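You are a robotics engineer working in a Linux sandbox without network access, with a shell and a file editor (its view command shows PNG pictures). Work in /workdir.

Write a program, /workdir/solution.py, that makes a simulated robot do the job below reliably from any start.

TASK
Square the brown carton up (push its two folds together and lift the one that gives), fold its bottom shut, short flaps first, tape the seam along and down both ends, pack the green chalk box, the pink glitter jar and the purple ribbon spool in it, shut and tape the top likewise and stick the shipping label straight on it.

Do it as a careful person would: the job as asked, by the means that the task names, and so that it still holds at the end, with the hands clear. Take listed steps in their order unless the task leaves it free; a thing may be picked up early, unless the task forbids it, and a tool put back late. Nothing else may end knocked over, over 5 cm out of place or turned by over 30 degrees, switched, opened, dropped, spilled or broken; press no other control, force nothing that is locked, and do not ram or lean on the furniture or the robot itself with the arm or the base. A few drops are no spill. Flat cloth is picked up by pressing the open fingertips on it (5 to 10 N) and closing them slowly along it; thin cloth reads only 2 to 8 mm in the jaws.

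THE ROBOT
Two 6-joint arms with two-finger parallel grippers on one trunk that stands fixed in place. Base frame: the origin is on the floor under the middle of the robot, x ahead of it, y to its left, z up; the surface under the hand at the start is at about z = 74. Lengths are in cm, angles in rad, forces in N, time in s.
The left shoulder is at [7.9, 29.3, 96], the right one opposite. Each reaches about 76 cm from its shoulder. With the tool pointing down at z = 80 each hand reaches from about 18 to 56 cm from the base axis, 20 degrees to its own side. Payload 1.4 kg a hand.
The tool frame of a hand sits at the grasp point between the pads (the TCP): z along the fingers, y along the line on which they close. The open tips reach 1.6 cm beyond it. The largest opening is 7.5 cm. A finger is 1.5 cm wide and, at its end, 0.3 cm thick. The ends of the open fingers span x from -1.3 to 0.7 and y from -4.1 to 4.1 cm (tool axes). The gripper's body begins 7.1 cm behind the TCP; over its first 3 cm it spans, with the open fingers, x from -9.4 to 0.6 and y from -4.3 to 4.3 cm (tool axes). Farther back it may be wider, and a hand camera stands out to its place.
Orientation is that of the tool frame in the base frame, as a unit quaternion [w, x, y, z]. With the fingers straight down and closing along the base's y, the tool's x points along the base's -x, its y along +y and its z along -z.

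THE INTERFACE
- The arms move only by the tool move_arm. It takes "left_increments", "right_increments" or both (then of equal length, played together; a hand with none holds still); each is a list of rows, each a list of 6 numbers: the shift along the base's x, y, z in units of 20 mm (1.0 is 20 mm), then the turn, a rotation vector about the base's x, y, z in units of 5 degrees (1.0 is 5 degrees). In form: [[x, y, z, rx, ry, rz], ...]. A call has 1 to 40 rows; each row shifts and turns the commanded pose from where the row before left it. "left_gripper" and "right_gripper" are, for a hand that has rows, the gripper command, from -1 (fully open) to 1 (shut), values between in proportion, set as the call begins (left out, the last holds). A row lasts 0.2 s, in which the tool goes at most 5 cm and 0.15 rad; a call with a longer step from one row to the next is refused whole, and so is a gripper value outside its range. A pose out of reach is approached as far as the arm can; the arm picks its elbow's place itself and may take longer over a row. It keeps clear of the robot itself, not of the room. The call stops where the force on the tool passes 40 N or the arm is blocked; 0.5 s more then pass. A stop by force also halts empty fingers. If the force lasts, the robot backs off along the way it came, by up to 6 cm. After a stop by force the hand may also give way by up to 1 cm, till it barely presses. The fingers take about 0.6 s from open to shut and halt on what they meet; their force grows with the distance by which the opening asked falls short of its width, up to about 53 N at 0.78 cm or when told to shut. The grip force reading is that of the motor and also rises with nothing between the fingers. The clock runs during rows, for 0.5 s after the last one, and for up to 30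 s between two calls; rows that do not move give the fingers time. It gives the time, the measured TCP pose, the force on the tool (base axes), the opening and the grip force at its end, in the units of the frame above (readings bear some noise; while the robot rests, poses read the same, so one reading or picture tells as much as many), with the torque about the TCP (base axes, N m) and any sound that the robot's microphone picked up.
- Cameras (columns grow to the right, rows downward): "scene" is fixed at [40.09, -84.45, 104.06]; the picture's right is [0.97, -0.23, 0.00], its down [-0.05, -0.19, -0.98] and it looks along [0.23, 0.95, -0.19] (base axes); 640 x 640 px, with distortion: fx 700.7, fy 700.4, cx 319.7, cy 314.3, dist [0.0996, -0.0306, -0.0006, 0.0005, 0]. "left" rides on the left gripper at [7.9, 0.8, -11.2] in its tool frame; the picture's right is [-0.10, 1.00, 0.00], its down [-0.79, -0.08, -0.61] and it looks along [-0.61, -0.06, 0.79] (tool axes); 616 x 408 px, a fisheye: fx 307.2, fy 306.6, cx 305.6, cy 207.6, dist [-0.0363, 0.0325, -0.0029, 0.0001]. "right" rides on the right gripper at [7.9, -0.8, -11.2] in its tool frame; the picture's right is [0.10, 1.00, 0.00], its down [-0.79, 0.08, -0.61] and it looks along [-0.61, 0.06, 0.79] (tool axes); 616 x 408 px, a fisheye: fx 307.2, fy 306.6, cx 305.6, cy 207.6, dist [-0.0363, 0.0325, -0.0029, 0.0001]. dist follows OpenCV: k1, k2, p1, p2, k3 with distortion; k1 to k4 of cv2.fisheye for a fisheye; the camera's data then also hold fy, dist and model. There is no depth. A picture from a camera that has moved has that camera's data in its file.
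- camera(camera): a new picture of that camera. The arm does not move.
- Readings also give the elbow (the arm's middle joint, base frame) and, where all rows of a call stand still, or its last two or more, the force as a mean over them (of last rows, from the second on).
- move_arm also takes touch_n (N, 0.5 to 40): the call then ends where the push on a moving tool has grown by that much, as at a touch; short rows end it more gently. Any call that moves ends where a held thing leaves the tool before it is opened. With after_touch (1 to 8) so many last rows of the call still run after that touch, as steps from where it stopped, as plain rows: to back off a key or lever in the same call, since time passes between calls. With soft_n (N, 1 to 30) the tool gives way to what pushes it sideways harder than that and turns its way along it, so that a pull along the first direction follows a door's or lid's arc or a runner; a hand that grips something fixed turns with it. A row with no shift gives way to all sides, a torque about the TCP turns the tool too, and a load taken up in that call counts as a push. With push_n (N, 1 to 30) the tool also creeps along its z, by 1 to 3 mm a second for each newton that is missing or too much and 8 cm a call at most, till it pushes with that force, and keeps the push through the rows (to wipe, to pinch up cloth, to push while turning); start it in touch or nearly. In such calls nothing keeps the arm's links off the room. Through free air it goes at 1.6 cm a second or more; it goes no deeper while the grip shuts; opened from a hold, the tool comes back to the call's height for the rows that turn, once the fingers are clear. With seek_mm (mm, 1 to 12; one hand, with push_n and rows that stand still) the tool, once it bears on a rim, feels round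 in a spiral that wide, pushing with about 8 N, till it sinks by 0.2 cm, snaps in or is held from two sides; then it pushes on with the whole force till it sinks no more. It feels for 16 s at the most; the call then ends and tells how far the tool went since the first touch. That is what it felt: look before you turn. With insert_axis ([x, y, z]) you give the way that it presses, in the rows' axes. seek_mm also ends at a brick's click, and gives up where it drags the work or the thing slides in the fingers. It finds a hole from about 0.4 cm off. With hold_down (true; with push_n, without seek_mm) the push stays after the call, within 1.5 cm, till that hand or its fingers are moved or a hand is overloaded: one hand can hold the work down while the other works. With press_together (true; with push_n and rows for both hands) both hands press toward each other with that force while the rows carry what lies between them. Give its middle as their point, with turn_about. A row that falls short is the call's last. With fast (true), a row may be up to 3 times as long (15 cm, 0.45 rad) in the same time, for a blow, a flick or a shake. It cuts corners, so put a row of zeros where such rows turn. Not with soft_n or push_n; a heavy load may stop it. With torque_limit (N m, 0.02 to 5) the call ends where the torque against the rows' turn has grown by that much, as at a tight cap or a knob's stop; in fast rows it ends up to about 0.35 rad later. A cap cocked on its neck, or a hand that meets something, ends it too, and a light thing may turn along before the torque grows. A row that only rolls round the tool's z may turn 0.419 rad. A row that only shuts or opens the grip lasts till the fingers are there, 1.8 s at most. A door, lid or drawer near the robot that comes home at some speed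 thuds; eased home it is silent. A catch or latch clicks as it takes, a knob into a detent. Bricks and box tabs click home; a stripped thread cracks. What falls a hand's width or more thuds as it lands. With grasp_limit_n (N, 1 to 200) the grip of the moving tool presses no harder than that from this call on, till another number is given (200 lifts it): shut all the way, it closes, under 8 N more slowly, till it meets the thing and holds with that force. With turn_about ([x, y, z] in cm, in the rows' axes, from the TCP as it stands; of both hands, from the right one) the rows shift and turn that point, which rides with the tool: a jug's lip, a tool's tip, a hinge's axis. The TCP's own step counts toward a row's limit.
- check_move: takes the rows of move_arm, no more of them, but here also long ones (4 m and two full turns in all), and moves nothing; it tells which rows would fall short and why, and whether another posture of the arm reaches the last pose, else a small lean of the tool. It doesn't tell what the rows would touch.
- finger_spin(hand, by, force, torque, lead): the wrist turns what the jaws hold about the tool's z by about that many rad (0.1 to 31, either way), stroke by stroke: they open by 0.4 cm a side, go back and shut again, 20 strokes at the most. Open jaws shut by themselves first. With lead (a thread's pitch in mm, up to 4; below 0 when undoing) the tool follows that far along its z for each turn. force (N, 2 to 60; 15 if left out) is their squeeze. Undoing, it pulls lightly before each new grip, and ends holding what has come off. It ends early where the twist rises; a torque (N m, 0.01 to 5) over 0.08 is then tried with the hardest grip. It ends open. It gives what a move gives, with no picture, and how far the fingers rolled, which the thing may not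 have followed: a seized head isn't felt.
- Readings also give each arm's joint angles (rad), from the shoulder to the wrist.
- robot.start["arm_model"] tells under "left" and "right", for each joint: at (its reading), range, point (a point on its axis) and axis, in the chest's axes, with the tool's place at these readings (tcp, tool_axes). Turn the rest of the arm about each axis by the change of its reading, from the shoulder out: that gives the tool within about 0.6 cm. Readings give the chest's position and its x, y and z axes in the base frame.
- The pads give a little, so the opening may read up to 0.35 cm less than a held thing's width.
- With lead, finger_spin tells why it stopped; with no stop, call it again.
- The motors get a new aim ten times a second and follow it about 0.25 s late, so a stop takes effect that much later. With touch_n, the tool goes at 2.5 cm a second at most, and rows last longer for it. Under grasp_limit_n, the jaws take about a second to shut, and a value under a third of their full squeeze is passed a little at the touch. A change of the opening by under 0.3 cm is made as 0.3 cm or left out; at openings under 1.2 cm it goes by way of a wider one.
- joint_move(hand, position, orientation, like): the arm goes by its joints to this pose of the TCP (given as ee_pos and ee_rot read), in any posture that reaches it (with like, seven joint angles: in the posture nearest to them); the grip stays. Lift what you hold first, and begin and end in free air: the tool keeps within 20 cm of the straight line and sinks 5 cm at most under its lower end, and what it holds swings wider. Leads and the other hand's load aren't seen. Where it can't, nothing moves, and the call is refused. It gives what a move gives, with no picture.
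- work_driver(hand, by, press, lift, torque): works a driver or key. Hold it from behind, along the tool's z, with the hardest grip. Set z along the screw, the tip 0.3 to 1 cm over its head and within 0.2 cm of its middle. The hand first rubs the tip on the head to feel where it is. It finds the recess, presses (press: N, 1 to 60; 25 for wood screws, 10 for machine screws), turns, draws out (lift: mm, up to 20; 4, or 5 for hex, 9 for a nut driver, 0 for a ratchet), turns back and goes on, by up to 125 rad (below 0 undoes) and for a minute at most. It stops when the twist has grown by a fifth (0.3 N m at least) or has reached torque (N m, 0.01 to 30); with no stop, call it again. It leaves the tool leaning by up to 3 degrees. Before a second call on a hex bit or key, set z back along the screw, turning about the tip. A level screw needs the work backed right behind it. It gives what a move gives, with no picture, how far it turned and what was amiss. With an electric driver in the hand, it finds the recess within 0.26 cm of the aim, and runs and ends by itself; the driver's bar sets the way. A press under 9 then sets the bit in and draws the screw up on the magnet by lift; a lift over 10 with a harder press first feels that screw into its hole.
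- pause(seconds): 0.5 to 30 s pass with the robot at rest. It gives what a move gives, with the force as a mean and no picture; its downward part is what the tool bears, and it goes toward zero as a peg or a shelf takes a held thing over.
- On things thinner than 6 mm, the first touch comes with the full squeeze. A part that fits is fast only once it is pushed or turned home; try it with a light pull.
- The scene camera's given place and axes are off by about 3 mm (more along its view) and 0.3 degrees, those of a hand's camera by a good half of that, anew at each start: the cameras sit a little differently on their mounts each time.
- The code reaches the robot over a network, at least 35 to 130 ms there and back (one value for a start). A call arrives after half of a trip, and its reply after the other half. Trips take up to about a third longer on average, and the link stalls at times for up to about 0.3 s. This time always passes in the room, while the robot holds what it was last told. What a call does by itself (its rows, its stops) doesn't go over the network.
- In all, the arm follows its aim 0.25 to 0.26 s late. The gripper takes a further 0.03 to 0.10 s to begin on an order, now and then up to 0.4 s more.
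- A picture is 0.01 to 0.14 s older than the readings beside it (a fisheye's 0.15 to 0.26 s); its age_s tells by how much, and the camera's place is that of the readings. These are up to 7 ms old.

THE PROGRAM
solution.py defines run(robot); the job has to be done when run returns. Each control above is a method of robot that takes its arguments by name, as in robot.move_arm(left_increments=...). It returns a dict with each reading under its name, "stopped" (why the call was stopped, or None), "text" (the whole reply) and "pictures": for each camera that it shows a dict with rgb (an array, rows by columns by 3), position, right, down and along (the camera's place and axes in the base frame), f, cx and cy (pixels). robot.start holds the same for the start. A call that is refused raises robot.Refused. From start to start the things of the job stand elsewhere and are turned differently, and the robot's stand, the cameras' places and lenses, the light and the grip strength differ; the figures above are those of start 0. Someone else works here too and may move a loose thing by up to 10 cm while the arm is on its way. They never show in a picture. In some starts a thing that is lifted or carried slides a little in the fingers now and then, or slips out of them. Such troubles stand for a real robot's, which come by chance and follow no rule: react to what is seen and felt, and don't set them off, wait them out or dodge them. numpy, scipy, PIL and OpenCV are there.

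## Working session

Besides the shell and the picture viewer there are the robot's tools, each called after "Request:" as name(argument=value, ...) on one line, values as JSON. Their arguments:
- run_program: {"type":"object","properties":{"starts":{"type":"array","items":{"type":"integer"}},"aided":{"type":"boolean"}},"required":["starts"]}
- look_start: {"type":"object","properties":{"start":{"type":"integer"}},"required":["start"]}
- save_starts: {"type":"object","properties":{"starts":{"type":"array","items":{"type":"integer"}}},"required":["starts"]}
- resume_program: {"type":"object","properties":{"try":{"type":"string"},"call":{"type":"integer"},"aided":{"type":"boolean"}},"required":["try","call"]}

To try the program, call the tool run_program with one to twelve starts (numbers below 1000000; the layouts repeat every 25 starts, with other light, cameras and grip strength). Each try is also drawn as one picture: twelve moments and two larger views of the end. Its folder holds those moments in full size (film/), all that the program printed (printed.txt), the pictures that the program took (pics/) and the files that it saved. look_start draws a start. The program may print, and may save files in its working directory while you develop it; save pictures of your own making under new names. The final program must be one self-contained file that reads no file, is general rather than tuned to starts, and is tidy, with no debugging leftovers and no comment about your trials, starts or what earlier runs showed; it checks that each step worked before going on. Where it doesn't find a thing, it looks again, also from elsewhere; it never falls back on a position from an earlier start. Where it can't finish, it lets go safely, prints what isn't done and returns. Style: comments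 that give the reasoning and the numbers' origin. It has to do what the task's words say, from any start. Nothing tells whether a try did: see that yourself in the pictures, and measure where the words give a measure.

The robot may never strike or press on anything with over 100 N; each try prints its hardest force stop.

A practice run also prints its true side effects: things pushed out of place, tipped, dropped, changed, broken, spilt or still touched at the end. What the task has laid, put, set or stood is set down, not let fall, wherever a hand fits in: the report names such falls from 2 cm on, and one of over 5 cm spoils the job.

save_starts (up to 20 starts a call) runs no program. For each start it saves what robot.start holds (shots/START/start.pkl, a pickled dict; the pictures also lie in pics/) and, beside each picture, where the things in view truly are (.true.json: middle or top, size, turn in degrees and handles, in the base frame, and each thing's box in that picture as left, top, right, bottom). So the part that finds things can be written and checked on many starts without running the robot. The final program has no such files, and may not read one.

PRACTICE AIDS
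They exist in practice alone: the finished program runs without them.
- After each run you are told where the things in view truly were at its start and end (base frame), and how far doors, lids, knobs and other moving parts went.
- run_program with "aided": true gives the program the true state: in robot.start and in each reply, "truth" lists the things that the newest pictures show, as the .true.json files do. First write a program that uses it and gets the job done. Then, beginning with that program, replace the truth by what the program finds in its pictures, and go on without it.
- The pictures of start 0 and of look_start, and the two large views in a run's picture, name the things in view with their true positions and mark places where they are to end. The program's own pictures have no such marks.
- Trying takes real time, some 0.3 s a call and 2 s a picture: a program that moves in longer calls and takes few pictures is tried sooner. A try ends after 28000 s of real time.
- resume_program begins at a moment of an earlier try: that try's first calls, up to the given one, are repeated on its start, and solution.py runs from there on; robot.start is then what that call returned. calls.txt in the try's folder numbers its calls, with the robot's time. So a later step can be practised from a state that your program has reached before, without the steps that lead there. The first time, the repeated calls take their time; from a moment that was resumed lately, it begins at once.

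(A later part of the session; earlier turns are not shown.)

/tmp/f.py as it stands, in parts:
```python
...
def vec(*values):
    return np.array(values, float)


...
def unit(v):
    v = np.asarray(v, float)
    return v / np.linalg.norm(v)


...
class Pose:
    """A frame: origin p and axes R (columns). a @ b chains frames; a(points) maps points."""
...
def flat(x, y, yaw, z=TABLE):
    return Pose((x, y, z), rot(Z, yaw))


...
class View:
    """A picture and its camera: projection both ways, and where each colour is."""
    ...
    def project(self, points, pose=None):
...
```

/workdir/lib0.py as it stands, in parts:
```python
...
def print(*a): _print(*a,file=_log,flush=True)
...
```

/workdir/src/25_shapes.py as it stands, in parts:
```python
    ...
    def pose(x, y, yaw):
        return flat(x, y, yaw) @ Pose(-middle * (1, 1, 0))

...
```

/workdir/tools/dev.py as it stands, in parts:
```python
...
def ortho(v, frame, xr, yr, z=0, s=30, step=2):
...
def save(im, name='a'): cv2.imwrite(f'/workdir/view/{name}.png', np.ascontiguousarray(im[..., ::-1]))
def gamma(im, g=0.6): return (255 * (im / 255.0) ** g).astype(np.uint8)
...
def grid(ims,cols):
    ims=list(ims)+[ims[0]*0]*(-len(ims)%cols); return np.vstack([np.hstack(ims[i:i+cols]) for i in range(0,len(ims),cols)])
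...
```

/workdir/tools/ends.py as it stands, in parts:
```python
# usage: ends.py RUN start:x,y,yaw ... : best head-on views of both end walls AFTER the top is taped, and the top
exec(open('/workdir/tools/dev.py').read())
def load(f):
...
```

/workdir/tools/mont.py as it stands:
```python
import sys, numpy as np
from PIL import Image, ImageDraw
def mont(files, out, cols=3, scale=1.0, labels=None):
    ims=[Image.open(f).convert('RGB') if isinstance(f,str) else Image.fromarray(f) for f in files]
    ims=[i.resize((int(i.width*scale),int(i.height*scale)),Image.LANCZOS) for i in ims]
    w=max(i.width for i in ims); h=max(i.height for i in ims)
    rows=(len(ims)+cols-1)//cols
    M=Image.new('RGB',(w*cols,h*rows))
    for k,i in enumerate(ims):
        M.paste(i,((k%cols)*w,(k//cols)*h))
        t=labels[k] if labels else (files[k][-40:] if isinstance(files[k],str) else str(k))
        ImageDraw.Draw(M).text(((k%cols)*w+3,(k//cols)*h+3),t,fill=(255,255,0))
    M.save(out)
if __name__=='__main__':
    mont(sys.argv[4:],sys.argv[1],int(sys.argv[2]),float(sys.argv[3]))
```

```bash
cd /workdir && grep -n "def fetch_gun" -A95 src/60_tape.py
```

```text
39:def fetch_gun(rig):
40-    """Finds the gun. If it has fallen, or been moved, out of reach, a fingertip on its roll
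41-    slides it to where its handle can be taken however it is turned."""
42-    for _ in range(4):
43-        gun = find(rig, "gun", "right")
44-        grip = gun @ carry_grip(rig, gun)
45-        leaning = eased(rig, "right", grip)
46-        if rig.margin("right", leaning) > 0.08 and alike(leaning, grip, 1, 19):
47-            return
48-        way = [gun + t * (vec(40, -45, TABLE + ROLL[2]) - gun(ROLL)) for t in np.linspace(0, 1, 5)]
49-        grips = reach_over(rig, "gun", way, [{"right": ROLL}])
50-        put(rig, "gun", way[2])  # it may stay behind
51-        push = 4 * unit(way[-1].p - gun.p) - 7 * Z  # the pull keeps the soft wrist from giving way
52-        give = max(strain("right", pose @ grips["right"], push) for pose in way)
53-        note("  fetch", give)  # DEV
54-        slide(rig, grips, way, push * min(1, 0.12 / give))
55-    raise Trouble("the gun is out of reach")
56-
57-
58-def take_gun(rig, choose):
59-    fetch_gun(rig)
60-    grip = close_in(rig, "right", "gun", choose, 6.0, hover=7)
61-    rig.homes.setdefault("gun", rig.things["gun"])
62-    rig.grip("right", 0, grasp_limit_n=200)
63-    st(rig, 'gun', 'right')  # DEV
64-    if not -0.4 < rig.gap("right") - HANDLE < 0.7:
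65-        raise Trouble("missed the gun's handle")
66-    burden(rig, grip)
67-    del rig.room["gun"]
68-    rise(rig, "right", 5, speed=1.0)
69-    showgun(rig, grip)  # DEV
70-
71-
72-def lay_gun(rig, place):
73-    grip = rig.arms["right"].holds[1]
74-    travel(rig, "right", eased(rig, "right", place @ grip + 4 * Z), speed=2.2)
75-    rig.settle("right")
76-    showgun(rig, grip)  # DEV
77-    rig.go("right", eased(rig, "right", place @ grip), speed=0.6)
78-    rig.arms["right"].empty()
79-    put(rig, "gun", place)
80-    rig.go("right", rig.aim("right"))  # the arm no longer bears its weight
81-    rig.grip("right", 6.0)
82-    showerr(rig, "gun", place)  # DEV
83-    rise(rig, "right", 7)
84-    showerr(rig, "gun", place)  # DEV
85-
86-
87-def move_gun(rig, place):
88-    for _ in range(3):
89-        if alike(rig.things["gun"], place, 2.5, 8):
90-            return
91-        take_gun(rig, lambda gun: carry_grip(rig, gun, place))
92-        lay_gun(rig, place)
93-        find(rig, "gun", "right")
94-    raise Trouble("the gun does not come to lie where it should")
95-
96-
97-def measure_grip(rig):
98-    """How the gun truly sits in the working grip, from the rims of its roll and core in the hand's camera."""
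99-    def grip(dx, dy, dz, pitch):
100-        return WORK_GRIP.turned(rot(Y, pitch), WORK_GRIP.p) + (dx, dy, dz)
101-
102-    def misses(numbers):
103-        return ((view.project((tool @ grip(*numbers).inv())(points)) - pixels) * normals).sum(1)
104-
105-    view, tool, ring, numbers = rig.look("right"), rig.where("right"), circle(1, 0, 90), np.zeros(4)
106-    warmth = view.chroma[..., 0] - view.chroma[..., 1]
107-    for reach in (35, 15, 7, 4):
108-        gun, found = tool @ grip(*numbers).inv(), []
109-        # Glare may bleach the roll, so its blue core leads.
110-        for radius, channel in [(3.75, -warmth)] + [(5.5, warmth)] * (reach < 10):
111-            rim = radius * ring + ROLL
112-            pixels, normals, sharp = view.edges(channel, gun(rim), ring @ gun.R.T, np.cross(Z, ring) @ gun.R.T,
113-                                                reach, 0.1)
114-            found.append((rim[sharp], pixels[sharp], normals[sharp]))
115-        points, pixels, normals = map(np.concatenate, zip(*found))
116-        if len(points) < 15:
117-            raise Trouble("the gun is not in the hand as it should be")
118-        numbers = least_squares(lambda numbers: np.r_[misses(numbers), reach * numbers * (0, 1, 1, 0.03)],
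119-                                numbers, loss="soft_l1").x
120-    note("  grip", numbers, len(points), np.median(np.abs(misses(numbers))))  # DEV
121-    numbers[1:] -= (numbers[1], 0, 1.2)  # what a gun that sits true reads, by the dark seam round its core
122-    burden(rig, grip(*numbers))
123-    if np.linalg.norm(numbers[:3]) > 1.8 or not -13 < numbers[3] < 6:  # the wrist has room to make so much good
124-        raise Trouble("the gun has slid in the fingers")
125-    return grip(*numbers)
126-
127-
128-def gun_tool(x, z, lean, grip=WORK_GRIP):
129-    """The tool, in the carton's top frame, with the roller at (x, z) and the handle leaning lean
130-    degrees the way it goes."""
131-    along, toward_blade = vec(-sind(lean), 0, -cosd(lean)), vec(-cosd(lean), 0, sind(lean))
132-    roller = Pose((x, 0, z), np.column_stack([along, toward_blade, np.cross(along, toward_blade)]))
133-    return roller @ Pose(-MIDPLANE * Z) @ grip
134-
```

```bash
cd /workdir && grep -n "held thing left" runs/148_start274/calls.txt; wc -l runs/148_start274/calls.txt; cat tools/callmap.py; head -c 600 runs/148_start274/calls.txt; echo; grep -n "def reach_over" -A120 src/38_square.py
```

```text
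847 runs/148_start274/calls.txt
import sys,glob,os
def callmap(d):
    calls=[l.split() for l in open(d+'/calls.txt') if l.strip() and l.split()[0].isdigit()]
    pics=sorted(os.path.basename(f) for f in glob.glob(d+'/pics/*.png') if not os.path.basename(f).startswith('000'))
    it=iter(pics); return [(int(c[0]),float(c[1]),c[3],next(it,None) if c[3]=='camera' else '') for c in calls]
if __name__=='__main__':
    a,b=int(sys.argv[2]),int(sys.argv[3])
    print(' ; '.join('%d %.1f %s'%(n,t,p or k[:5]) for n,t,k,p in callmap(sys.argv[1]) if a<=n<=b))
1 0.1 s camera
2 0.3 s camera
3 2.8 s move_arm
4 2.9 s camera
5 6.0 s move_arm
6 6.1 s camera
7 6.3 s camera
8 9.2 s move_arm
9 9.4 s camera
10 12.5 s move_arm
11 12.6 s camera
12 17.7 s move_arm
13 17.8 s camera
14 23.0 s move_arm
15 23.1 s camera
16 27.0 s move_arm
17 27.1 s camera
18 30.4 s move_arm
19 30.5 s camera
20 33.5 s move_arm
21 33.6 s camera
22 36.9 s move_arm
23 45.4 s move_arm
24 45.5 s camera
25 48.0 s move_arm
26 48.1 s camera
27 49.9 s move_arm
28 50.0 s camera
29 52.1 s move_arm
30 52.2 s camera
31 54.0 s move_arm
32 54.1 s camera
33 59.6 s move_arm
34 59.8 s camera
35 62.1 
35:def reach_over(rig, name, way, spots):
36-    """Takes shut fingertips to just over a thing that is to be slid along way, at the best of the
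37-    spots (each for one hand or for both, in the thing's frame). Returns the hands' grips."""
38-    def grips_at(side, spot):
39-        """The easiest ways to touch a spot: their ease, the grip, and the arm's balls along the way."""
40-        # Pressed beyond the table's edge, it would tip.
41-        borne, grips = on_table(rig, np.array([pose(spot) for pose in way])) / 2, []
42-        for lean, bearing in product((0, 15, 30, 45), range(0, 360, 30)):
43-            grip = tip_at(spot, aslant(bearing, lean))
44-            score = ease(rig, side, [pose @ grip for pose in way[::2]], 0, (name, "table"))
45-            grips.append((min(1.2, borne, score) - lean / 100, grip))
46-        return [(score, grip, [arm_balls(side, inverse(side, pose @ grip)[0], hand_balls(0)) for pose in way[::2]])
47-                for score, grip in sorted(grips, key=lambda option: -option[0])[:16]]
48-
49-    def merit(option):
50-        scores, grips, balls = zip(*option.values())
51-        lever = np.linalg.norm(grips[0](TIP)[:2])
52-        if len(option) == 1:
53-            return scores[0] - 0.02 * lever
54-        return min(*scores, min(map(to_balls, *balls)) / 4 - 0.5) + 0.06 * lever
55-
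56-    for side in SIDES:
57-        park(rig, side)
58-    best = max((dict(zip(option, hands)) for option in spots
59-                for hands in product(*(grips_at(*spot) for spot in option.items()))), key=merit)
60-    note("  reach over", list(best), merit(best), [f1(g(TIP)) for _, g, _ in best.values()])  # DEV
61-    for side, (_, grip, _) in best.items():
62-        travel(rig, side, eased(rig, side, way[0] @ grip + 4 * Z), gap=0)
63-    return {side: grip for side, (_, grip, _) in best.items()}
64-
65-
66-def slide(rig, grips, way, push=-4.5 * Z):
67-    """Presses the fingertips on a thing, where they grip better than the table does, and slides it."""
68-    def move(poses, up=0.0, speed=1.0, **options):
69-        paths = {side: rig.line(side, *[pose @ grip + up * Z for pose in poses], speed=speed, spin=0.06)
70-                 for side, grip in grips.items()}
71-        count = max(map(len, paths.values()))
72-        rig.play({side: [path[k * len(path) // count] for k in range(count)] for side, path in paths.items()},
73-                 **options)
74-
75-    move(way[:1], speed=0.7)
76-    move(way[:1] * 3, pushes=dict.fromkeys(grips, push))
77-    move(way[1:], rest=2)
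78-    # The soft arms end about 1 cm short, which is made up for.
79-    for side in grips:
80-        grips[side] += -rig.lag(side).clip(-1.5, 1.5) * (1, 1, 0) @ way[-1].R
81-    move(way[-1:], rest=2)
82-    move(way[-1:] * 2, pushes=dict.fromkeys(grips, NO_PUSH))
83-    move(way[-1:], 4)
84-
85-
86-def next_leg(now, goal):
87-    """The poses on the next leg of a slide, and whether it is a turn. One hand shifts a carton; it takes
88-    two, far apart, to turn it, by 40 degrees at a time."""
89-    turning = np.linalg.norm(goal.p - now.p) < 4
90-    goal = Pose(goal.p, rot(Z, turning * np.clip(heading(now.R.T @ goal.R[:, 0]), -40, 40)) @ now.R)
91-    return [now.toward(goal, t) for t in np.linspace(0, 1, 5)], turning
92-
93-
94-def drag_flat(rig, goal):
95-    way, turning = next_leg(rig.things["flat carton"], goal)
96-    if turning:
97-        spots = [{side: vec(g * x, g * y, 0.6) for side, g in SIDES.items()}
98-                 for x, y in product((-14, -8, 8, 14), (-9, 0, 9)) if (way[0].R @ (x, y, 0))[1] > 7]
99-    else:
100-        spots = [{"right": vec(x, y, 0.6)} for x, y in ((0, 0), (7, 0), (-7, 0), (0, 6), (0, -6))]
101-    grips = reach_over(rig, "flat carton", way, spots)
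102-    confirm_flat(rig)
103-    put(rig, "flat carton", way[-1])
104-    slide(rig, grips, way)
105-
106-
107-def drag_lying(rig, carton, goal):
108-    (way, turning), top = next_leg(carton.place, goal), (2 * HALF[1] - 0.6) * Z
109-    if turning:
110-        spots = [{side: top + g * x * X for side, g in SIDES.items()} for x in (-8.5, 8.5)]
111-    else:  # pressed on the side that it moves away from, it does not tip
112-        spots = [{side: top - 3.5 * unit(carton.place.inv()(goal.p))} for side in SIDES]
113-    grips = reach_over(rig, "carton", way, spots)
114-    confirm(rig, carton)
115-    carton.expect(place=way[-1])
116-    slide(rig, grips, way)
117-
118-
119-FOLD = 17.35  # from the flat carton's middle to the middle of a fingertip that touches a fold
120-SQUARED = 8.3  # from there to the squared carton's: 6.8 by its sizes, and the left hand gives way by the rest
121-
122-
123-def fold_tool(side, x, z):
124-    """Fingertips at a fold, in the flat carton's frame: the hand slants away from the carton, one
125-    finger above the other, so that the raised fold lodges between their tips."""
126-    g = SIDES[side]
127-    return tip_at(vec(x, 0, z), rot(Z, 10 * g) @ axes(vec(-g, 0, -1), x=Y))
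128-
129-
130-def rising_fold(angle, x=-FOLD, z=0.0):
131-    """The right hand where the raised fold is when the short walls (14 cm) stand at that angle."""
132-    return fold_tool("right", x + 14 * (1 - cosd(angle)), z + 14 * sind(angle))
133-
134-
135-def square_up(rig):
136-    """The left hand backs the low fold; the right pushes the other toward it and lifts it. Returns
137-    the carton as it should then lie."""
138-    flat_carton = rig.things["flat carton"]
139-    u = flat_carton.R[:, 0]
140-
141-    def both(x, z, **options):
142-        rig.play({side: rig.line(side, flat_carton @ fold_tool(side, x[side], z[side]), speed=0.4) for side in SIDES},
143-                 **options)
144-
145-    def tips():
146-        return {side: flat_carton.inv()(rig.where(side)(TIP)) for side in SIDES}
147-
148-    def arc(first, last, force, sink, backed=True):
149-        angles = np.linspace(first, last, int(abs(last - first) / 4) + 2)[1:]
150-        path = [flat_carton @ rising_fold(a, x["right"] + (a > 90), floor["right"] - sink) for a in angles]
151-        rig.play({"right": path, "left": [rig.aim("left")]},
152-                 pushes={"right": force, "left": backed * (-(force @ u) * u - 2 * Z)})
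153-        st(rig, f"arc {last}"); angles_(rig)  # DEV
154-
155-    x = {side: g * (FOLD + 0.9) for side, g in SIDES.items()}
```

View /workdir/runs/148_start283/film.png

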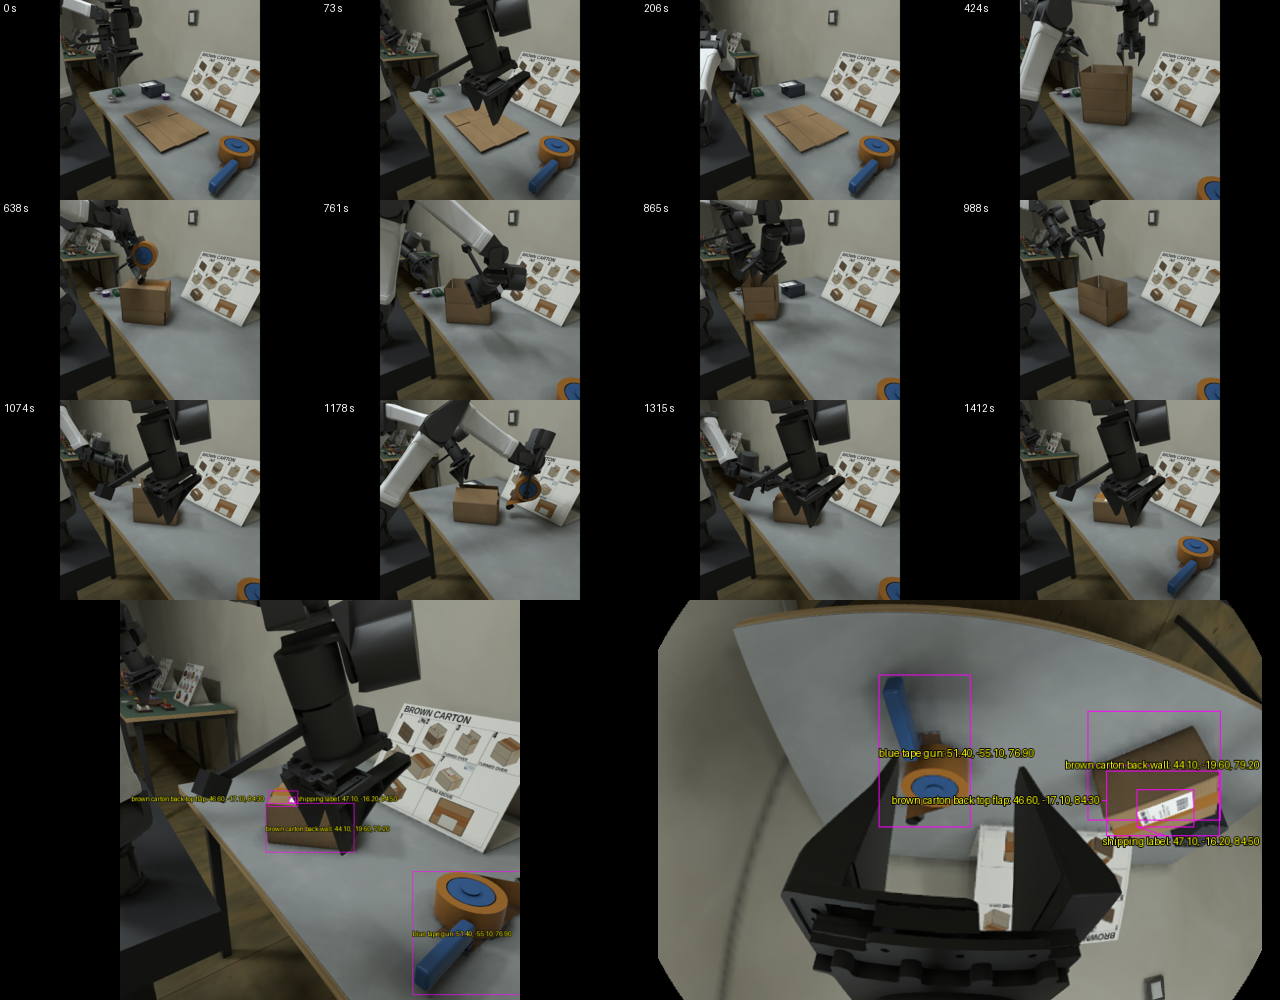

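```bash
cd /workdir && python3 tools/callmap.py runs/148_start274 600 847 | fold -w 220; cat > /tmp/r283.py <<'E'
exec(open('/workdir/tools/dev.py').read())
def load(f):
    pic=json.load(open(f)); pic['rgb']=cv2.imread(f[:-4]+'png')[...,::-1].copy(); return View(pic)
top=flat(47.1,-16.2,-44+180,84.5)@Pose((0,-3.6,0))
R=top@Pose((-10.35,0,0),np.column_stack([-Y,Z,-X]))
fs=sorted(glob.glob('/workdir/runs/148_start283/pics/*.json'))[-30:]
ims=[]
for f in fs:
    v=load(f); p=R(vec(0,-5,0)); c=unit(v.pose.p-p)@R.R[:,2]
    print(os.path.basename(f), round(c,2), np.round(v.project(p)[0]))
    if c>0.02:
        im=gamma(ortho(v,R,(-12,12),(-17,7),s=10,step=0)[:240,:240],0.7); cv2.putText(im,os.path.basename(f)[:-5],(3,15),0,0.5,(255,255,0),1); ims.append(im)
save(grid(ims,6))
E
rm -f view/a.png; python3 /tmp/r283.py
```

```text
600 1278.1 move_ ; 601 1279.5 move_ ; 602 1281.7 move_ ; 603 1281.8 638_right.png ; 604 1284.4 move_ ; 605 1284.5 640_right.png ; 606 1289.1 move_ ; 607 1292.7 move_ ; 608 1294.5 move_ ; 609 1295.8 move_ ; 610 1302.5 mov
e_ ; 611 1304.1 move_ ; 612 1305.2 move_ ; 613 1306.8 move_ ; 614 1309.8 move_ ; 615 1309.9 650_right.png ; 616 1312.4 move_ ; 617 1312.5 652_right.png ; 618 1317.9 move_ ; 619 1321.6 move_ ; 620 1323.5 move_ ; 621 1324.
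7 move_ ; 622 1331.4 move_ ; 623 1333.0 move_ ; 624 1334.0 move_ ; 625 1335.5 move_ ; 626 1338.4 move_ ; 627 1338.5 663_right.png ; 628 1341.0 move_ ; 629 1341.2 665_right.png ; 630 1346.6 move_ ; 631 1350.1 move_ ; 632 
1352.0 move_ ; 633 1353.2 move_ ; 634 1359.9 move_ ; 635 1361.5 move_ ; 636 1362.6 move_ ; 637 1364.0 move_ ; 638 1365.1 move_ ; 639 1368.2 move_ ; 640 1373.2 move_ ; 641 1373.3 677_left.png ; 642 1376.9 move_ ; 643 1377
.1 679_right.png ; 644 1377.2 680_scene.png ; 645 1382.7 move_ ; 646 1385.7 move_ ; 647 1385.8 683_right.png ; 648 1387.9 move_ ; 649 1388.0 685_right.png ; 650 1390.9 move_ ; 651 1395.3 move_ ; 652 1397.1 move_ ; 653 13
98.3 move_ ; 654 1405.0 move_ ; 655 1406.7 move_ ; 656 1407.7 move_ ; 657 1409.1 move_ ; 658 1411.2 move_ ; 659 1411.3 695_right.png ; 660 1413.9 move_ ; 661 1414.0 697_right.png ; 662 1418.6 move_ ; 663 1422.1 move_ ; 6
64 1423.9 move_ ; 665 1425.2 move_ ; 666 1431.8 move_ ; 667 1433.5 move_ ; 668 1434.5 move_ ; 669 1435.9 move_ ; 670 1438.9 move_ ; 671 1439.0 707_right.png ; 672 1441.5 move_ ; 673 1441.7 709_right.png ; 674 1447.0 move
_ ; 675 1450.4 move_ ; 676 1452.2 move_ ; 677 1453.5 move_ ; 678 1459.3 move_ ; 679 1460.8 move_ ; 680 1461.8 move_ ; 681 1463.2 move_ ; 682 1465.1 move_ ; 683 1465.2 720_right.png ; 684 1468.4 move_ ; 685 1468.5 722_rig
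ht.png ; 686 1471.5 move_ ; 687 1471.6 724_right.png ; 688 1472.9 move_ ; 689 1474.0 move_ ; 690 1475.1 move_ ; 691 1476.1 move_ ; 692 1478.2 move_ ; 693 1478.4 730_right.png ; 694 1480.1 move_ ; 695 1481.9 move_ ; 696 1
484.6 move_ ; 697 1485.6 move_ ; 698 1486.7 move_ ; 699 1487.7 move_ ; 700 1489.8 move_ ; 701 1490.6 move_ ; 702 1492.2 move_ ; 703 1494.1 move_ ; 704 1496.4 move_ ; 705 1496.5 742_right.png ; 706 1498.4 move_ ; 707 1498
.5 744_right.png ; 708 1500.4 move_ ; 709 1500.8 746_right.png ; 710 1503.3 move_ ; 711 1503.4 748_right.png ; 712 1505.7 move_ ; 713 1505.8 750_right.png ; 714 1507.2 move_ ; 715 1508.2 move_ ; 716 1509.2 move_ ; 717 15
10.3 move_ ; 718 1512.3 move_ ; 719 1512.5 756_right.png ; 720 1514.0 move_ ; 721 1515.8 move_ ; 722 1524.6 move_ ; 723 1525.6 move_ ; 724 1525.8 761_right.png ; 725 1532.5 move_ ; 726 1532.6 764_scene.png ; 727 1534.5 m
ove_ ; 728 1536.0 move_ ; 729 1538.9 move_ ; 730 1540.7 move_ ; 731 1541.7 move_ ; 732 1542.8 move_ ; 733 1543.8 move_ ; 734 1544.9 move_ ; 735 1546.8 move_ ; 736 1548.6 move_ ; 737 1549.8 move_ ; 738 1550.7 move_ ; 739 
1551.5 move_ ; 740 1552.5 move_ ; 741 1553.5 move_ ; 742 1554.9 move_ ; 743 1557.1 move_ ; 744 1558.3 move_ ; 745 1559.8 move_ ; 746 1562.5 move_ ; 747 1563.7 move_ ; 748 1565.0 move_ ; 749 1572.0 move_ ; 750 1579.9 move
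_ ; 751 1581.0 move_ ; 752 1582.0 move_ ; 753 1582.9 move_ ; 754 1583.9 move_ ; 755 1585.8 move_ ; 756 1586.6 move_ ; 757 1588.2 move_ ; 758 1592.7 move_ ; 759 1593.5 move_ ; 760 1595.4 move_ ; 761 1597.6 move_ ; 762 159
9.0 move_ ; 763 1600.2 move_ ; 764 1609.0 move_ ; 765 1611.5 move_ ; 766 1612.5 move_ ; 767 1613.5 move_ ; 768 1614.5 move_ ; 769 1616.6 move_ ; 770 1617.4 move_ ; 771 1618.9 move_ ; 772 1620.7 move_ ; 773 1622.9 move_ ;
 774 1623.0 813_left.png ; 775 1626.4 move_ ; 776 1626.5 815_right.png ; 777 1626.6 816_scene.png ; 778 1632.4 move_ ; 779 1634.7 move_ ; 780 1634.8 819_left.png ; 781 1638.2 move_ ; 782 1638.3 821_left.png ; 783 1645.4 
move_ ; 784 1646.5 move_ ; 785 1647.5 move_ ; 786 1648.5 move_ ; 787 1651.0 move_ ; 788 1652.6 move_ ; 789 1657.8 move_ ; 790 1661.9 move_ ; 791 1662.9 move_ ; 792 1663.0 831_scene.png ; 793 1666.9 move_ ; 794 1667.1 833
_right.png ; 795 1667.3 834_scene.png ; 796 1671.2 move_ ; 797 1672.9 move_ ; 798 1674.5 move_ ; 799 1676.1 move_ ; 800 1677.6 move_ ; 801 1680.2 move_ ; 802 1681.3 move_ ; 803 1683.2 move_ ; 804 1689.9 move_ ; 805 1691.
0 move_ ; 806 1692.6 move_ ; 807 1694.2 move_ ; 808 1695.3 move_ ; 809 1697.2 move_ ; 810 1698.2 move_ ; 811 1699.8 move_ ; 812 1701.5 move_ ; 813 1702.5 move_ ; 814 1704.3 move_ ; 815 1709.3 move_ ; 816 1709.4 855_left.
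png ; 817 1711.6 move_ ; 818 1711.8 857_right.png ; 819 1711.9 858_scene.png ; 820 1717.1 move_ ; 821 1720.2 move_ ; 822 1720.3 861_right.png ; 823 1723.0 move_ ; 824 1723.1 863_right.png ; 825 1728.2 move_ ; 826 1728.3 
865_right.png ; 827 1729.6 move_ ; 828 1730.6 move_ ; 829 1731.7 move_ ; 830 1732.7 move_ ; 831 1734.7 move_ ; 832 1734.9 871_right.png ; 833 1736.6 move_ ; 834 1738.4 move_ ; 835 1743.3 move_ ; 836 1744.5 move_ ; 837 17
45.5 move_ ; 838 1746.6 move_ ; 839 1748.7 move_ ; 840 1749.5 move_ ; 841 1751.4 move_ ; 842 1753.2 move_ ; 843 1755.5 move_ ; 844 1755.6 883_right.png ; 845 1759.0 move_ ; 846 1759.1 885_right.png ; 847 1763.3 move_
571_left.json -0.87 [380. 102.]
573_right.json -0.03 [210. 109.]
574_scene.json 0.06 [383. 345.]
577_scene.json 0.06 [383. 345.]
587_left.json -0.88 [241. 117.]
589_right.json -0.03 [207. 108.]
590_scene.json 0.06 [383. 345.]
593_right.json 0.08 [427. 357.]
595_right.json 0.33 [332. 527.]
597_right.json 0.42 [ -71. -124.]
603_right.json 0.44 [-105. -124.]
607_right.json 0.55 [ 522. -144.]
609_scene.json 0.06 [383. 345.]
657_left.json -0.88 [294. 180.]
659_right.json 0.11 [386. 142.]
660_scene.json 0.06 [383. 345.]
663_left.json -0.82 [108.  54.]
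665_left.json -0.69 [ 161. -112.]
679_scene.json 0.06 [383. 345.]
681_right.json -0.09 [242.  30.]
682_scene.json 0.06 [383. 345.]
703_left.json -0.86 [361. 169.]
705_right.json -0.08 [232.  58.]
706_scene.json 0.06 [383. 345.]
709_right.json 0.08 [434. 357.]
711_right.json 0.32 [333. 525.]
713_right.json 0.22 [512. 273.]
719_right.json 0.23 [513. 314.]
731_right.json 0.38 [426. 264.]
733_right.json 0.36 [384. 376.]
```

View /workdir/view/a.png

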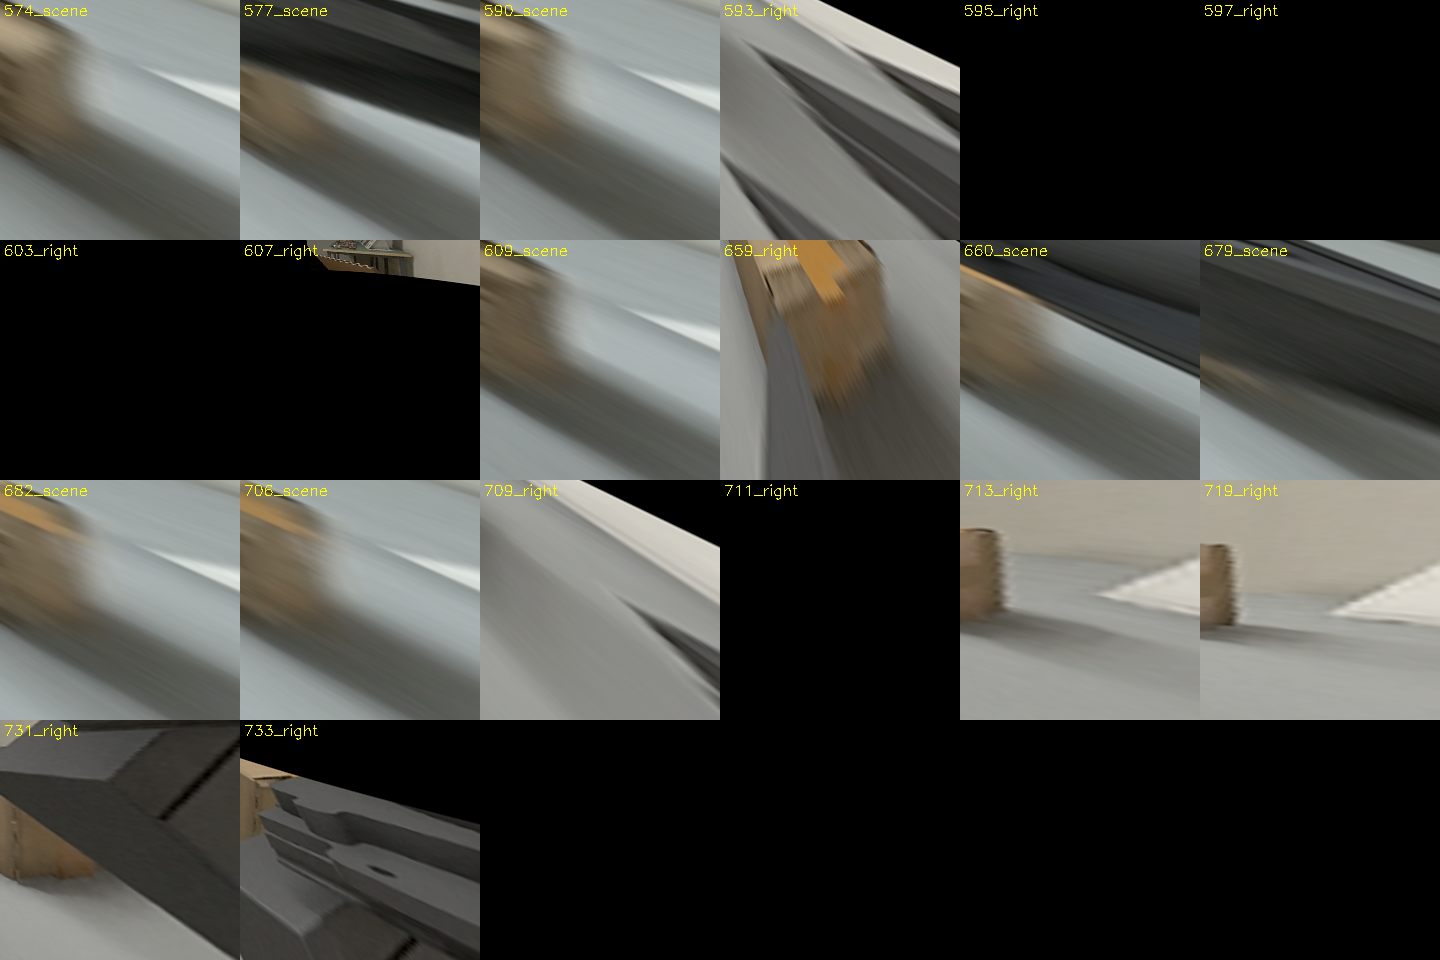

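```bash
cd /workdir && python3 tools/callmap.py runs/148_start274 520 602 | fold -w 220; cd runs/148_start274/pics; ls | awk -F_ '$1>=560 && $1<=730' | grep right.png | tr '\n' ' '
```

```text
520 1095.2 move_ ; 521 1095.3 554_right.png ; 522 1097.0 move_ ; 523 1098.8 move_ ; 524 1103.5 move_ ; 525 1104.6 move_ ; 526 1108.1 move_ ; 527 1113.1 move_ ; 528 1114.3 move_ ; 529 1114.5 562_left.png ; 530 1117.5 move
_ ; 531 1117.6 564_right.png ; 532 1117.8 565_scene.png ; 533 1123.3 move_ ; 534 1126.0 move_ ; 535 1126.1 568_right.png ; 536 1128.2 move_ ; 537 1128.4 570_right.png ; 538 1131.3 move_ ; 539 1134.7 move_ ; 540 1136.5 mo
ve_ ; 541 1137.7 move_ ; 542 1144.4 move_ ; 543 1146.0 move_ ; 544 1147.1 move_ ; 545 1148.5 move_ ; 546 1151.5 move_ ; 547 1151.6 580_right.png ; 548 1154.1 move_ ; 549 1154.2 582_right.png ; 550 1159.6 move_ ; 551 1164
.1 move_ ; 552 1165.9 move_ ; 553 1167.2 move_ ; 554 1173.9 move_ ; 555 1175.6 move_ ; 556 1176.6 move_ ; 557 1178.0 move_ ; 558 1181.0 move_ ; 559 1181.1 593_right.png ; 560 1183.6 move_ ; 561 1183.7 595_right.png ; 562
 1189.2 move_ ; 563 1192.9 move_ ; 564 1194.8 move_ ; 565 1196.0 move_ ; 566 1202.7 move_ ; 567 1204.3 move_ ; 568 1205.4 move_ ; 569 1206.8 move_ ; 570 1209.8 move_ ; 571 1209.9 605_right.png ; 572 1212.4 move_ ; 573 12
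12.5 607_right.png ; 574 1217.9 move_ ; 575 1221.5 move_ ; 576 1223.4 move_ ; 577 1224.6 move_ ; 578 1231.3 move_ ; 579 1232.9 move_ ; 580 1234.2 move_ ; 581 1235.6 move_ ; 582 1236.7 move_ ; 583 1239.8 move_ ; 584 1244.
8 move_ ; 585 1244.9 620_left.png ; 586 1247.9 move_ ; 587 1248.0 622_right.png ; 588 1248.2 623_scene.png ; 589 1253.7 move_ ; 590 1256.8 move_ ; 591 1256.9 626_right.png ; 592 1259.0 move_ ; 593 1259.2 628_right.png ; 
594 1262.1 move_ ; 595 1265.7 move_ ; 596 1267.5 move_ ; 597 1268.8 move_ ; 598 1275.5 move_ ; 599 1277.1 move_ ; 600 1278.1 move_ ; 601 1279.5 move_ ; 602 1281.7 move_
564_right.png 568_right.png 570_right.png 580_right.png 582_right.png 593_right.png 595_right.png 605_right.png 607_right.png 622_right.png 626_right.png 628_right.png 638_right.png 640_right.png 650_right.png 652_right.png 663_right.png 665_right.png 679_right.png 683_right.png 685_right.png 695_right.png 697_right.png 707_right.png 709_right.png 720_right.png 722_right.png 724_right.png 730_right.png 
```

```bash
cd /workdir && python3 - <<'E'
import cv2,numpy as np
d='runs/148_start283/pics/'
ims=[]
for n,(x,y) in (('659',(386,142)),('713',(500,273)),('719',(500,314))):
    im=cv2.imread(d+n+'_right.png'); c=im[max(0,y-60):y+60,x-60:x+60]
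    c=(255*(c/255.)**0.7).astype(np.uint8)
    ims.append(cv2.resize(c,(420,420),interpolation=cv2.INTER_CUBIC))
cv2.imwrite('view/b.png',np.hstack(ims))
E
P=runs/148_start274/pics; python3 tools/mont.py view/c.png 4 0.6 $P/570_right.png $P/582_right.png $P/595_right.png $P/607_right.png $P/628_right.png $P/640_right.png $P/652_right.png $P/665_right.png $P/685_right.png $P/697_right.png $P/709_right.png $P/722_right.png
```

```text
(no output)
```

View /workdir/view/b.png

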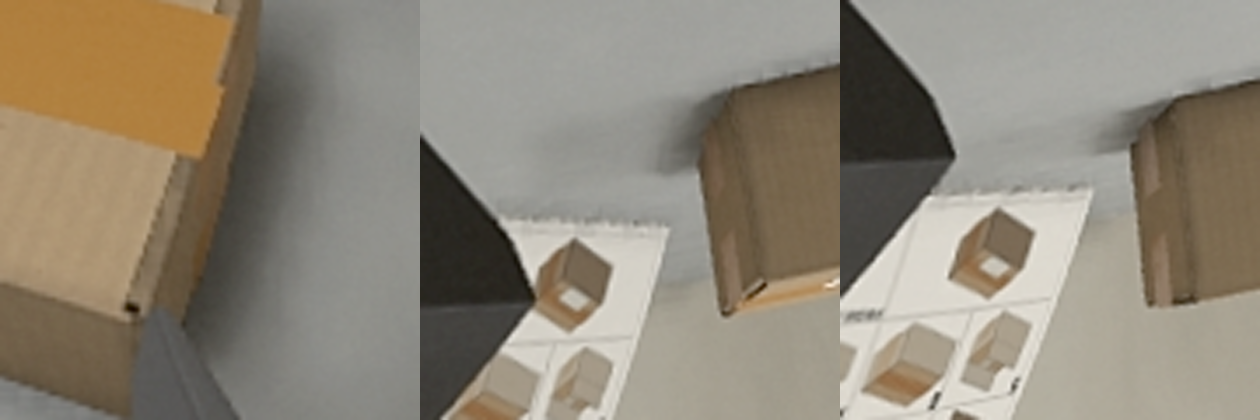

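View /workdir/view/c.png

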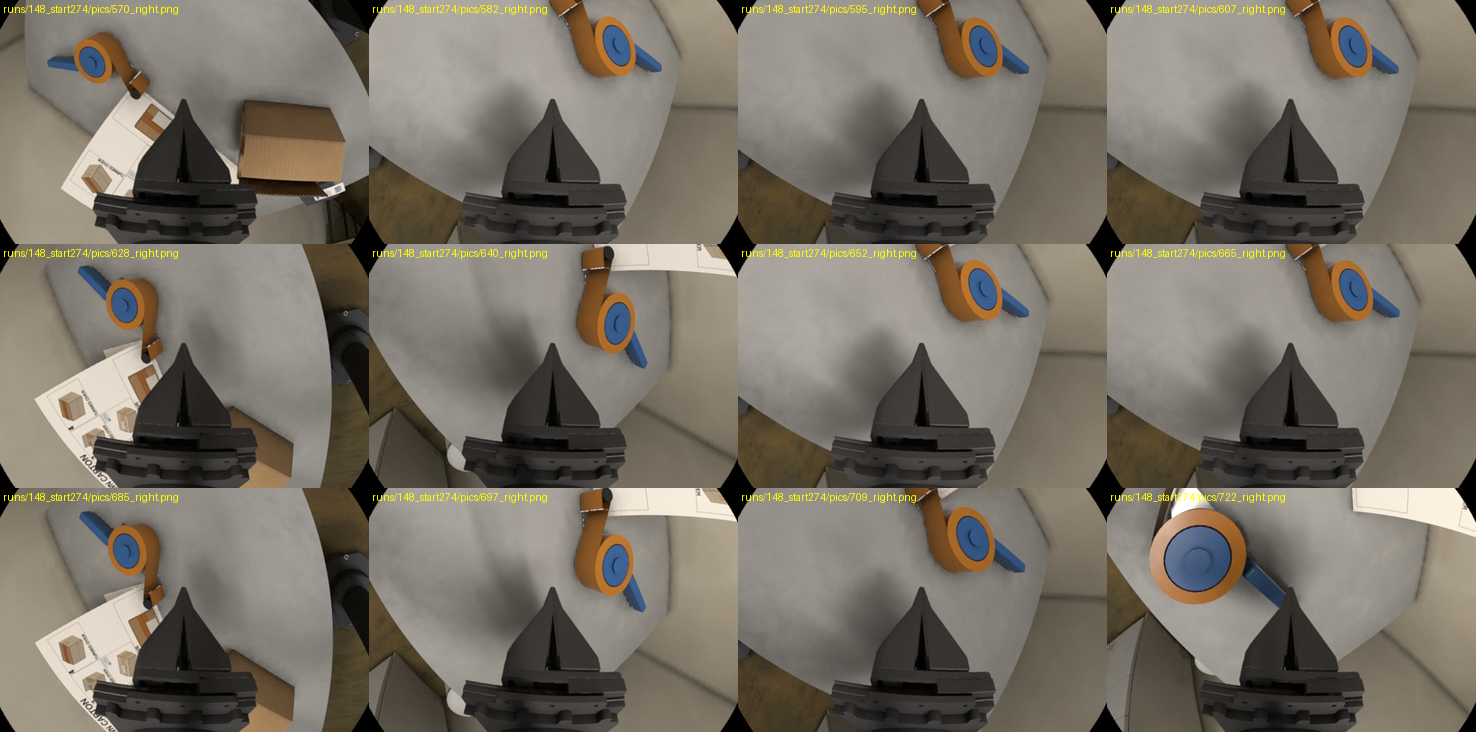

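```bash
cd /workdir && cat exp.py; cat build.py; sed -n 1,38p src/60_tape.py; grep -n "def strain" -B1 -A14 src/*.py; grep -n "def at_stop" -A25 src/dev.py; grep -n "def st(" -A14 src/dev.py; grep -n "def showerr" -A18 src/dev.py
```

```text
def experiment(robot):
    job=at_stop(robot,503); rig=job.rig
    burden(rig,WORK_GRIP); rig.room.pop('gun',None)
    job.let_go(); see_carton(rig,job.carton)
    fetch_gun(rig)
    note('TRUE',rig.robot.ever.get('blue tape gun'))
    steps(job,9,12)
#!/usr/bin/env python3
"""build.py [exp file] [run folder:checkpoint name]  -> solution.py (dev build)"""
import sys,glob,base64,pickle,os
os.chdir('/workdir')
exp=sys.argv[1] if len(sys.argv)>1 else 'exp.py'
s=''.join(open(f).read() for f in sorted(glob.glob('src/[0-9]*.py')))+open('src/dev.py').read()
ck='None'
if len(sys.argv)>2:
    run,name=sys.argv[2].split(':'); d=sorted(glob.glob(f'runs/{run}*'),key=len)[0]; raw=open(f'{d}/ckpt_{name}.pkl','rb').read()
    ck=repr(base64.b64encode(raw).decode()); print('resume',os.path.basename(d),'call',pickle.loads(raw)[0])
s+=f'CKPT={ck}\n'+open(exp).read()
compile(s,'solution.py','exec'); open('solution.py','w').write(s)


# ---------------------------------------------------------------- the tape gun
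# Frame: origin on the table under the pressure roller as the gun lies on its side plate,
# x from the handle to the head, y toward the blade and the roll.

ROLLER, MIDPLANE, HANDLE = 1.2, 2.9, 2.2  # the roller's radius, the middle plane's height, the handle's width
GUN_WEIGHT, GUN_MIDDLE = 3.5, vec(-12, 5, MIDPLANE)
ROLL = vec(-10.5, 6.2, 5.3)  # the middle of the roll's upper face
GUN_BALLS = np.array([(0, 0, z, 1.4) for z in (-1.6, 0, 1.6)] + [(-3, 1.5, z, 1.8) for z in (-1.2, 1.2)]
                     + [(-10.5 + 2.8 * cosd(t), 6.2 + 2.8 * sind(t), 0, 2.9) for t in range(0, 360, 45)]
                     + [(x, 3.35, 0, 1.9) for x in np.arange(-28.5, -14, 2.5)]) + (0, 0, MIDPLANE, 0)


def on_handle(x, lean, camera_to_head=False):
    return Pose((x, 3.35, MIDPLANE - 0.4), axes(vec(sind(lean), 0, -cosd(lean)), y=-Y if camera_to_head else Y))


# Only the working grip lets the wrist lead the gun along the seam, but it takes a gun only near by and
# turned to the left. The others reach ever farther, and hold it ever farther from its weight.
WORK_GRIP = on_handle(-19, 10, True)
CARRY_GRIPS = [on_handle(*at) for at in ((-21.5, 10), (-21.5, 25), (-22, 40), (-24, 48))]
TURNED_GRIPS = [on_handle(-21.5, 10, True), on_handle(-23, -10, True)]  # for one that has fallen head toward the robot


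def carry_grip(rig, *places):
    """The first grip in which the gun is easily reached at all these places, or else the best."""
    return max(CARRY_GRIPS + TURNED_GRIPS,
               key=lambda grip: min(0.15, *(rig.margin("right", place @ grip) for place in places)))


def burden(rig, grip):
    """Tells the right arm that it bears the gun in this grip."""
    arm = rig.arms["right"]
    arm.holds, arm.held = ("gun", grip), placed(grip.inv(), GUN_BALLS)
    arm.weight, arm.weight_at, arm.push_at = GUN_WEIGHT, grip.inv()(GUN_MIDDLE), grip.inv()(MIDPLANE * Z)


src/10_arm.py-71-
src/10_arm.py:72:def strain(side, pose, push):
src/10_arm.py-73-    """The most (rad) that one of the first four joints yields to a push with the fingertips.
src/10_arm.py-74-    From some 0.15 rad on, the robot may take the arm for blocked."""
src/10_arm.py-75-    return np.abs(torques(side, inverse(side, pose)[0], push, TIP) / STIFFNESS)[:4].max()
src/10_arm.py-76-
src/10_arm.py-77-
src/10_arm.py-78-def own_weight(side, q):
src/10_arm.py-79-    """Joint torques of the arm's own weight; rough masses, as they only scale BENDING."""
src/10_arm.py-80-    pose, points, directions = chain(side, q)
src/10_arm.py-81-    places = [points[1:3].mean(0), points[2:4].mean(0), points[3:5].mean(0), points[4],
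src/10_arm.py-82-              points[4] + 7 * pose.R[:, 2]]
src/10_arm.py-83-    total = np.zeros(6)
src/10_arm.py-84-    for carried_by, mass, place in zip((2, 3, 4, 4, 6), (1.4, 1.0, 0.45, 0.35, 0.75), places):
src/10_arm.py-85-        moment = (np.cross(place - points, -9.81 * mass * Z) * directions).sum(1) / 100
src/10_arm.py-86-        total[:carried_by] += moment[:carried_by]
75:def at_stop(robot,n):
76-    job=restore(robot); rig=job.rig; rig.robot.n=n; rig.take(robot.start)
77-    for side,arm in rig.arms.items():
78-        arm.told, arm.trim, arm.way = rig.reading(side), np.zeros(6), np.zeros(6)
79-        arm.push=NO_PUSH; arm.aim, arm.sure = arm.where(), False
80-    return job
81-def true_flat(T):
82-    if 'back wall' not in T: return None
83-    t = T['back wall']; u = unit(vec(*t['centre'][:2], 0) - vec(*t['pivot'][:2], 0))
84-    return flat(*(vec(*t['pivot']) + 17 * u)[:2], heading(u))
85-def showflat(rig, tag=''):
86-    t = true_flat(rig.robot.ever)
87-    if t: note(f'  #{rig.robot.n} flat', numbers_of(rig.things['flat carton']), 'err', numbers_of((t + OFFSET).inv() @ rig.things['flat carton']), tag)
88-def dump_views(path, views, **more):
89-    pickle.dump(([{**{k: _plain(x) for k, x in v.__dict__.items() if k not in ('arm','tints','light','chroma')}, 'side': v.arm and v.arm.side} for v in views], _plain(more)), open(path, 'wb'))
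90-def load_views(path, arms=None):
91-    L, more = pickle.load(open(path, 'rb')); out = []
92-    for d in L:
93-        v = object.__new__(View); v.__dict__.update(_rich(d)); v.arm = v.side and (arms[v.side] if arms else Arm(v.side)); v.tints = {}; g = v.grey; v.balance(g); out.append(v)
94-    return out, _rich(more)
95-PIV={'front bottom flap':(0,-7.15,-5.1),'back bottom flap':(0,7.15,-5.1),'front top flap':(0,-7.15,5.1),'back top flap':(0,7.15,5.1),
96-     'right bottom flap':(-10.17,0,-4.7),'left bottom flap':(10.17,0,-4.7),'right top flap':(-10.17,0,4.7),'left top flap':(10.17,0,4.7)}
97-OFFSET=vec(0,0,0)
98-def true_box(rig):
99-    T=rig.robot.truth; k=[n for n in PIV if n in T]; A=[PIV[n] for n in k]; B=[T[n]['pivot'] for n in k]
100-    for n,p in (('brown carton',(0,-7.15,0)),('back wall',(0,7.15,0)),('right wall',(-10.17,0,0)),('left wall',(10.17,0,0))):
41:def st(rig, tag='', *sides):
42-    for s in sides or SIDES:
43-        w = rig.where(s)
44-        note(f'#{rig.robot.n} {tag} {s[0]} tip', f1(w(TIP)), 'lag', f1(rig.lag(s)), f0(np.degrees(log(w.R @ rig.aim(s).R.T))), 'F', f0(rig.reply[s + '_wrist_force']), 'g', rig.gap(s))
45-def flapstr(T):
46-    g = lambda n: '%d' % round(T[n]['now']) if n in T else '-'
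47-    wall = next((T[n]['now'] if n != 'back wall' else 180 - T[n]['now'] for n in ('left wall', 'right wall', 'back wall') if n in T), None)
48-    return f'wall {wall} B ' + ','.join(g(f'{n} bottom flap') for n in ('left', 'right', 'front', 'back')) + ' T ' + ','.join(g(f'{n} top flap') for n in ('left', 'right', 'front', 'back'))
49-def angles_(rig): note('     ', flapstr(rig.robot.truth))
50-def checkpoint(name, job):
51-    rig = job.rig; robot, reply = rig.robot, rig.reply; rig.robot = None; rig.reply = {k: v for k, v in reply.items() if k != 'pictures'}
52-    pickle.dump((robot.n, _plain((job, OFFSET.copy(), robot.ever))), open(f'ckpt_{name}.pkl', 'wb')); rig.robot, rig.reply = robot, reply
53-    note('CKPT', name, robot.n, reply['clock'])
54-def _plain(o):
55-    if type(o).__module__ not in ('builtins', 'numpy') and hasattr(o, '__dict__'): return ('__obj__', type(o).__name__, _plain(o.__dict__))
131:def showerr(rig,name,now):
132-    t=rig.robot.truth.get({**NAMES,'gun':'blue tape gun'}[name])
133-    if t and now is not None:
134-        c=now((-14.15,5.05,0)) if name=='gun' else now.p
135-        note('      err',f1((rig.where('right' if name=='gun' else 'left').R.T@((c-vec(*t['centre'])-OFFSET)*(1,1,0)))[:2]),'yaw %.1f'%wrap(heading(now.R[:,0])-t['yaw'],180) if name in SHAPES else '')
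136-def showgun(rig,grip):
137-    t=rig.robot.truth.get('blue tape gun')
138-    if t: g=rig.where('right')@grip.inv(); note('    gun centre off',f1(g.inv()(vec(*t['centre'])+OFFSET)-(-14.15,5.05,2.9)),'yaw',t['yaw'],'tilt',t['tilt'])
139-def showlabel(rig,L):
140-    t=rig.robot.truth.get('shipping label')
141-    if t: note(f'  #{rig.robot.n}','label',f1(L.inv()(vec(*t['centre'])+OFFSET)),'yaw',wrap(t['yaw']+90-heading(L.R[:,0]),180),t['tilt'],t['foot_top_z'])
142-def trouble_note(e):
143-    note('TROUBLE', str(e)[:150], [f'{f.name}:{f.line[:40]}' for f in traceback.extract_tb(e.__traceback__)[2:] if f.name not in ('play','_play2','_send2','send','go')])
144-def step_note(job, what):
145-    k = [w for w, _ in STEPS].index(what)
146-    if k == 0 and true_flat(job.rig.robot.ever):
147-        OFFSET[:] = job.rig.things['flat carton'].p - true_flat(job.rig.robot.ever).p; note('offset', OFFSET)
148-    checkpoint(str(k + 1), job); note('=====', k + 1, STEPS[k + 1][0] if k < 11 else 'END')
149-def steps(job, first, last): work(job, STEPS[first:last])
```

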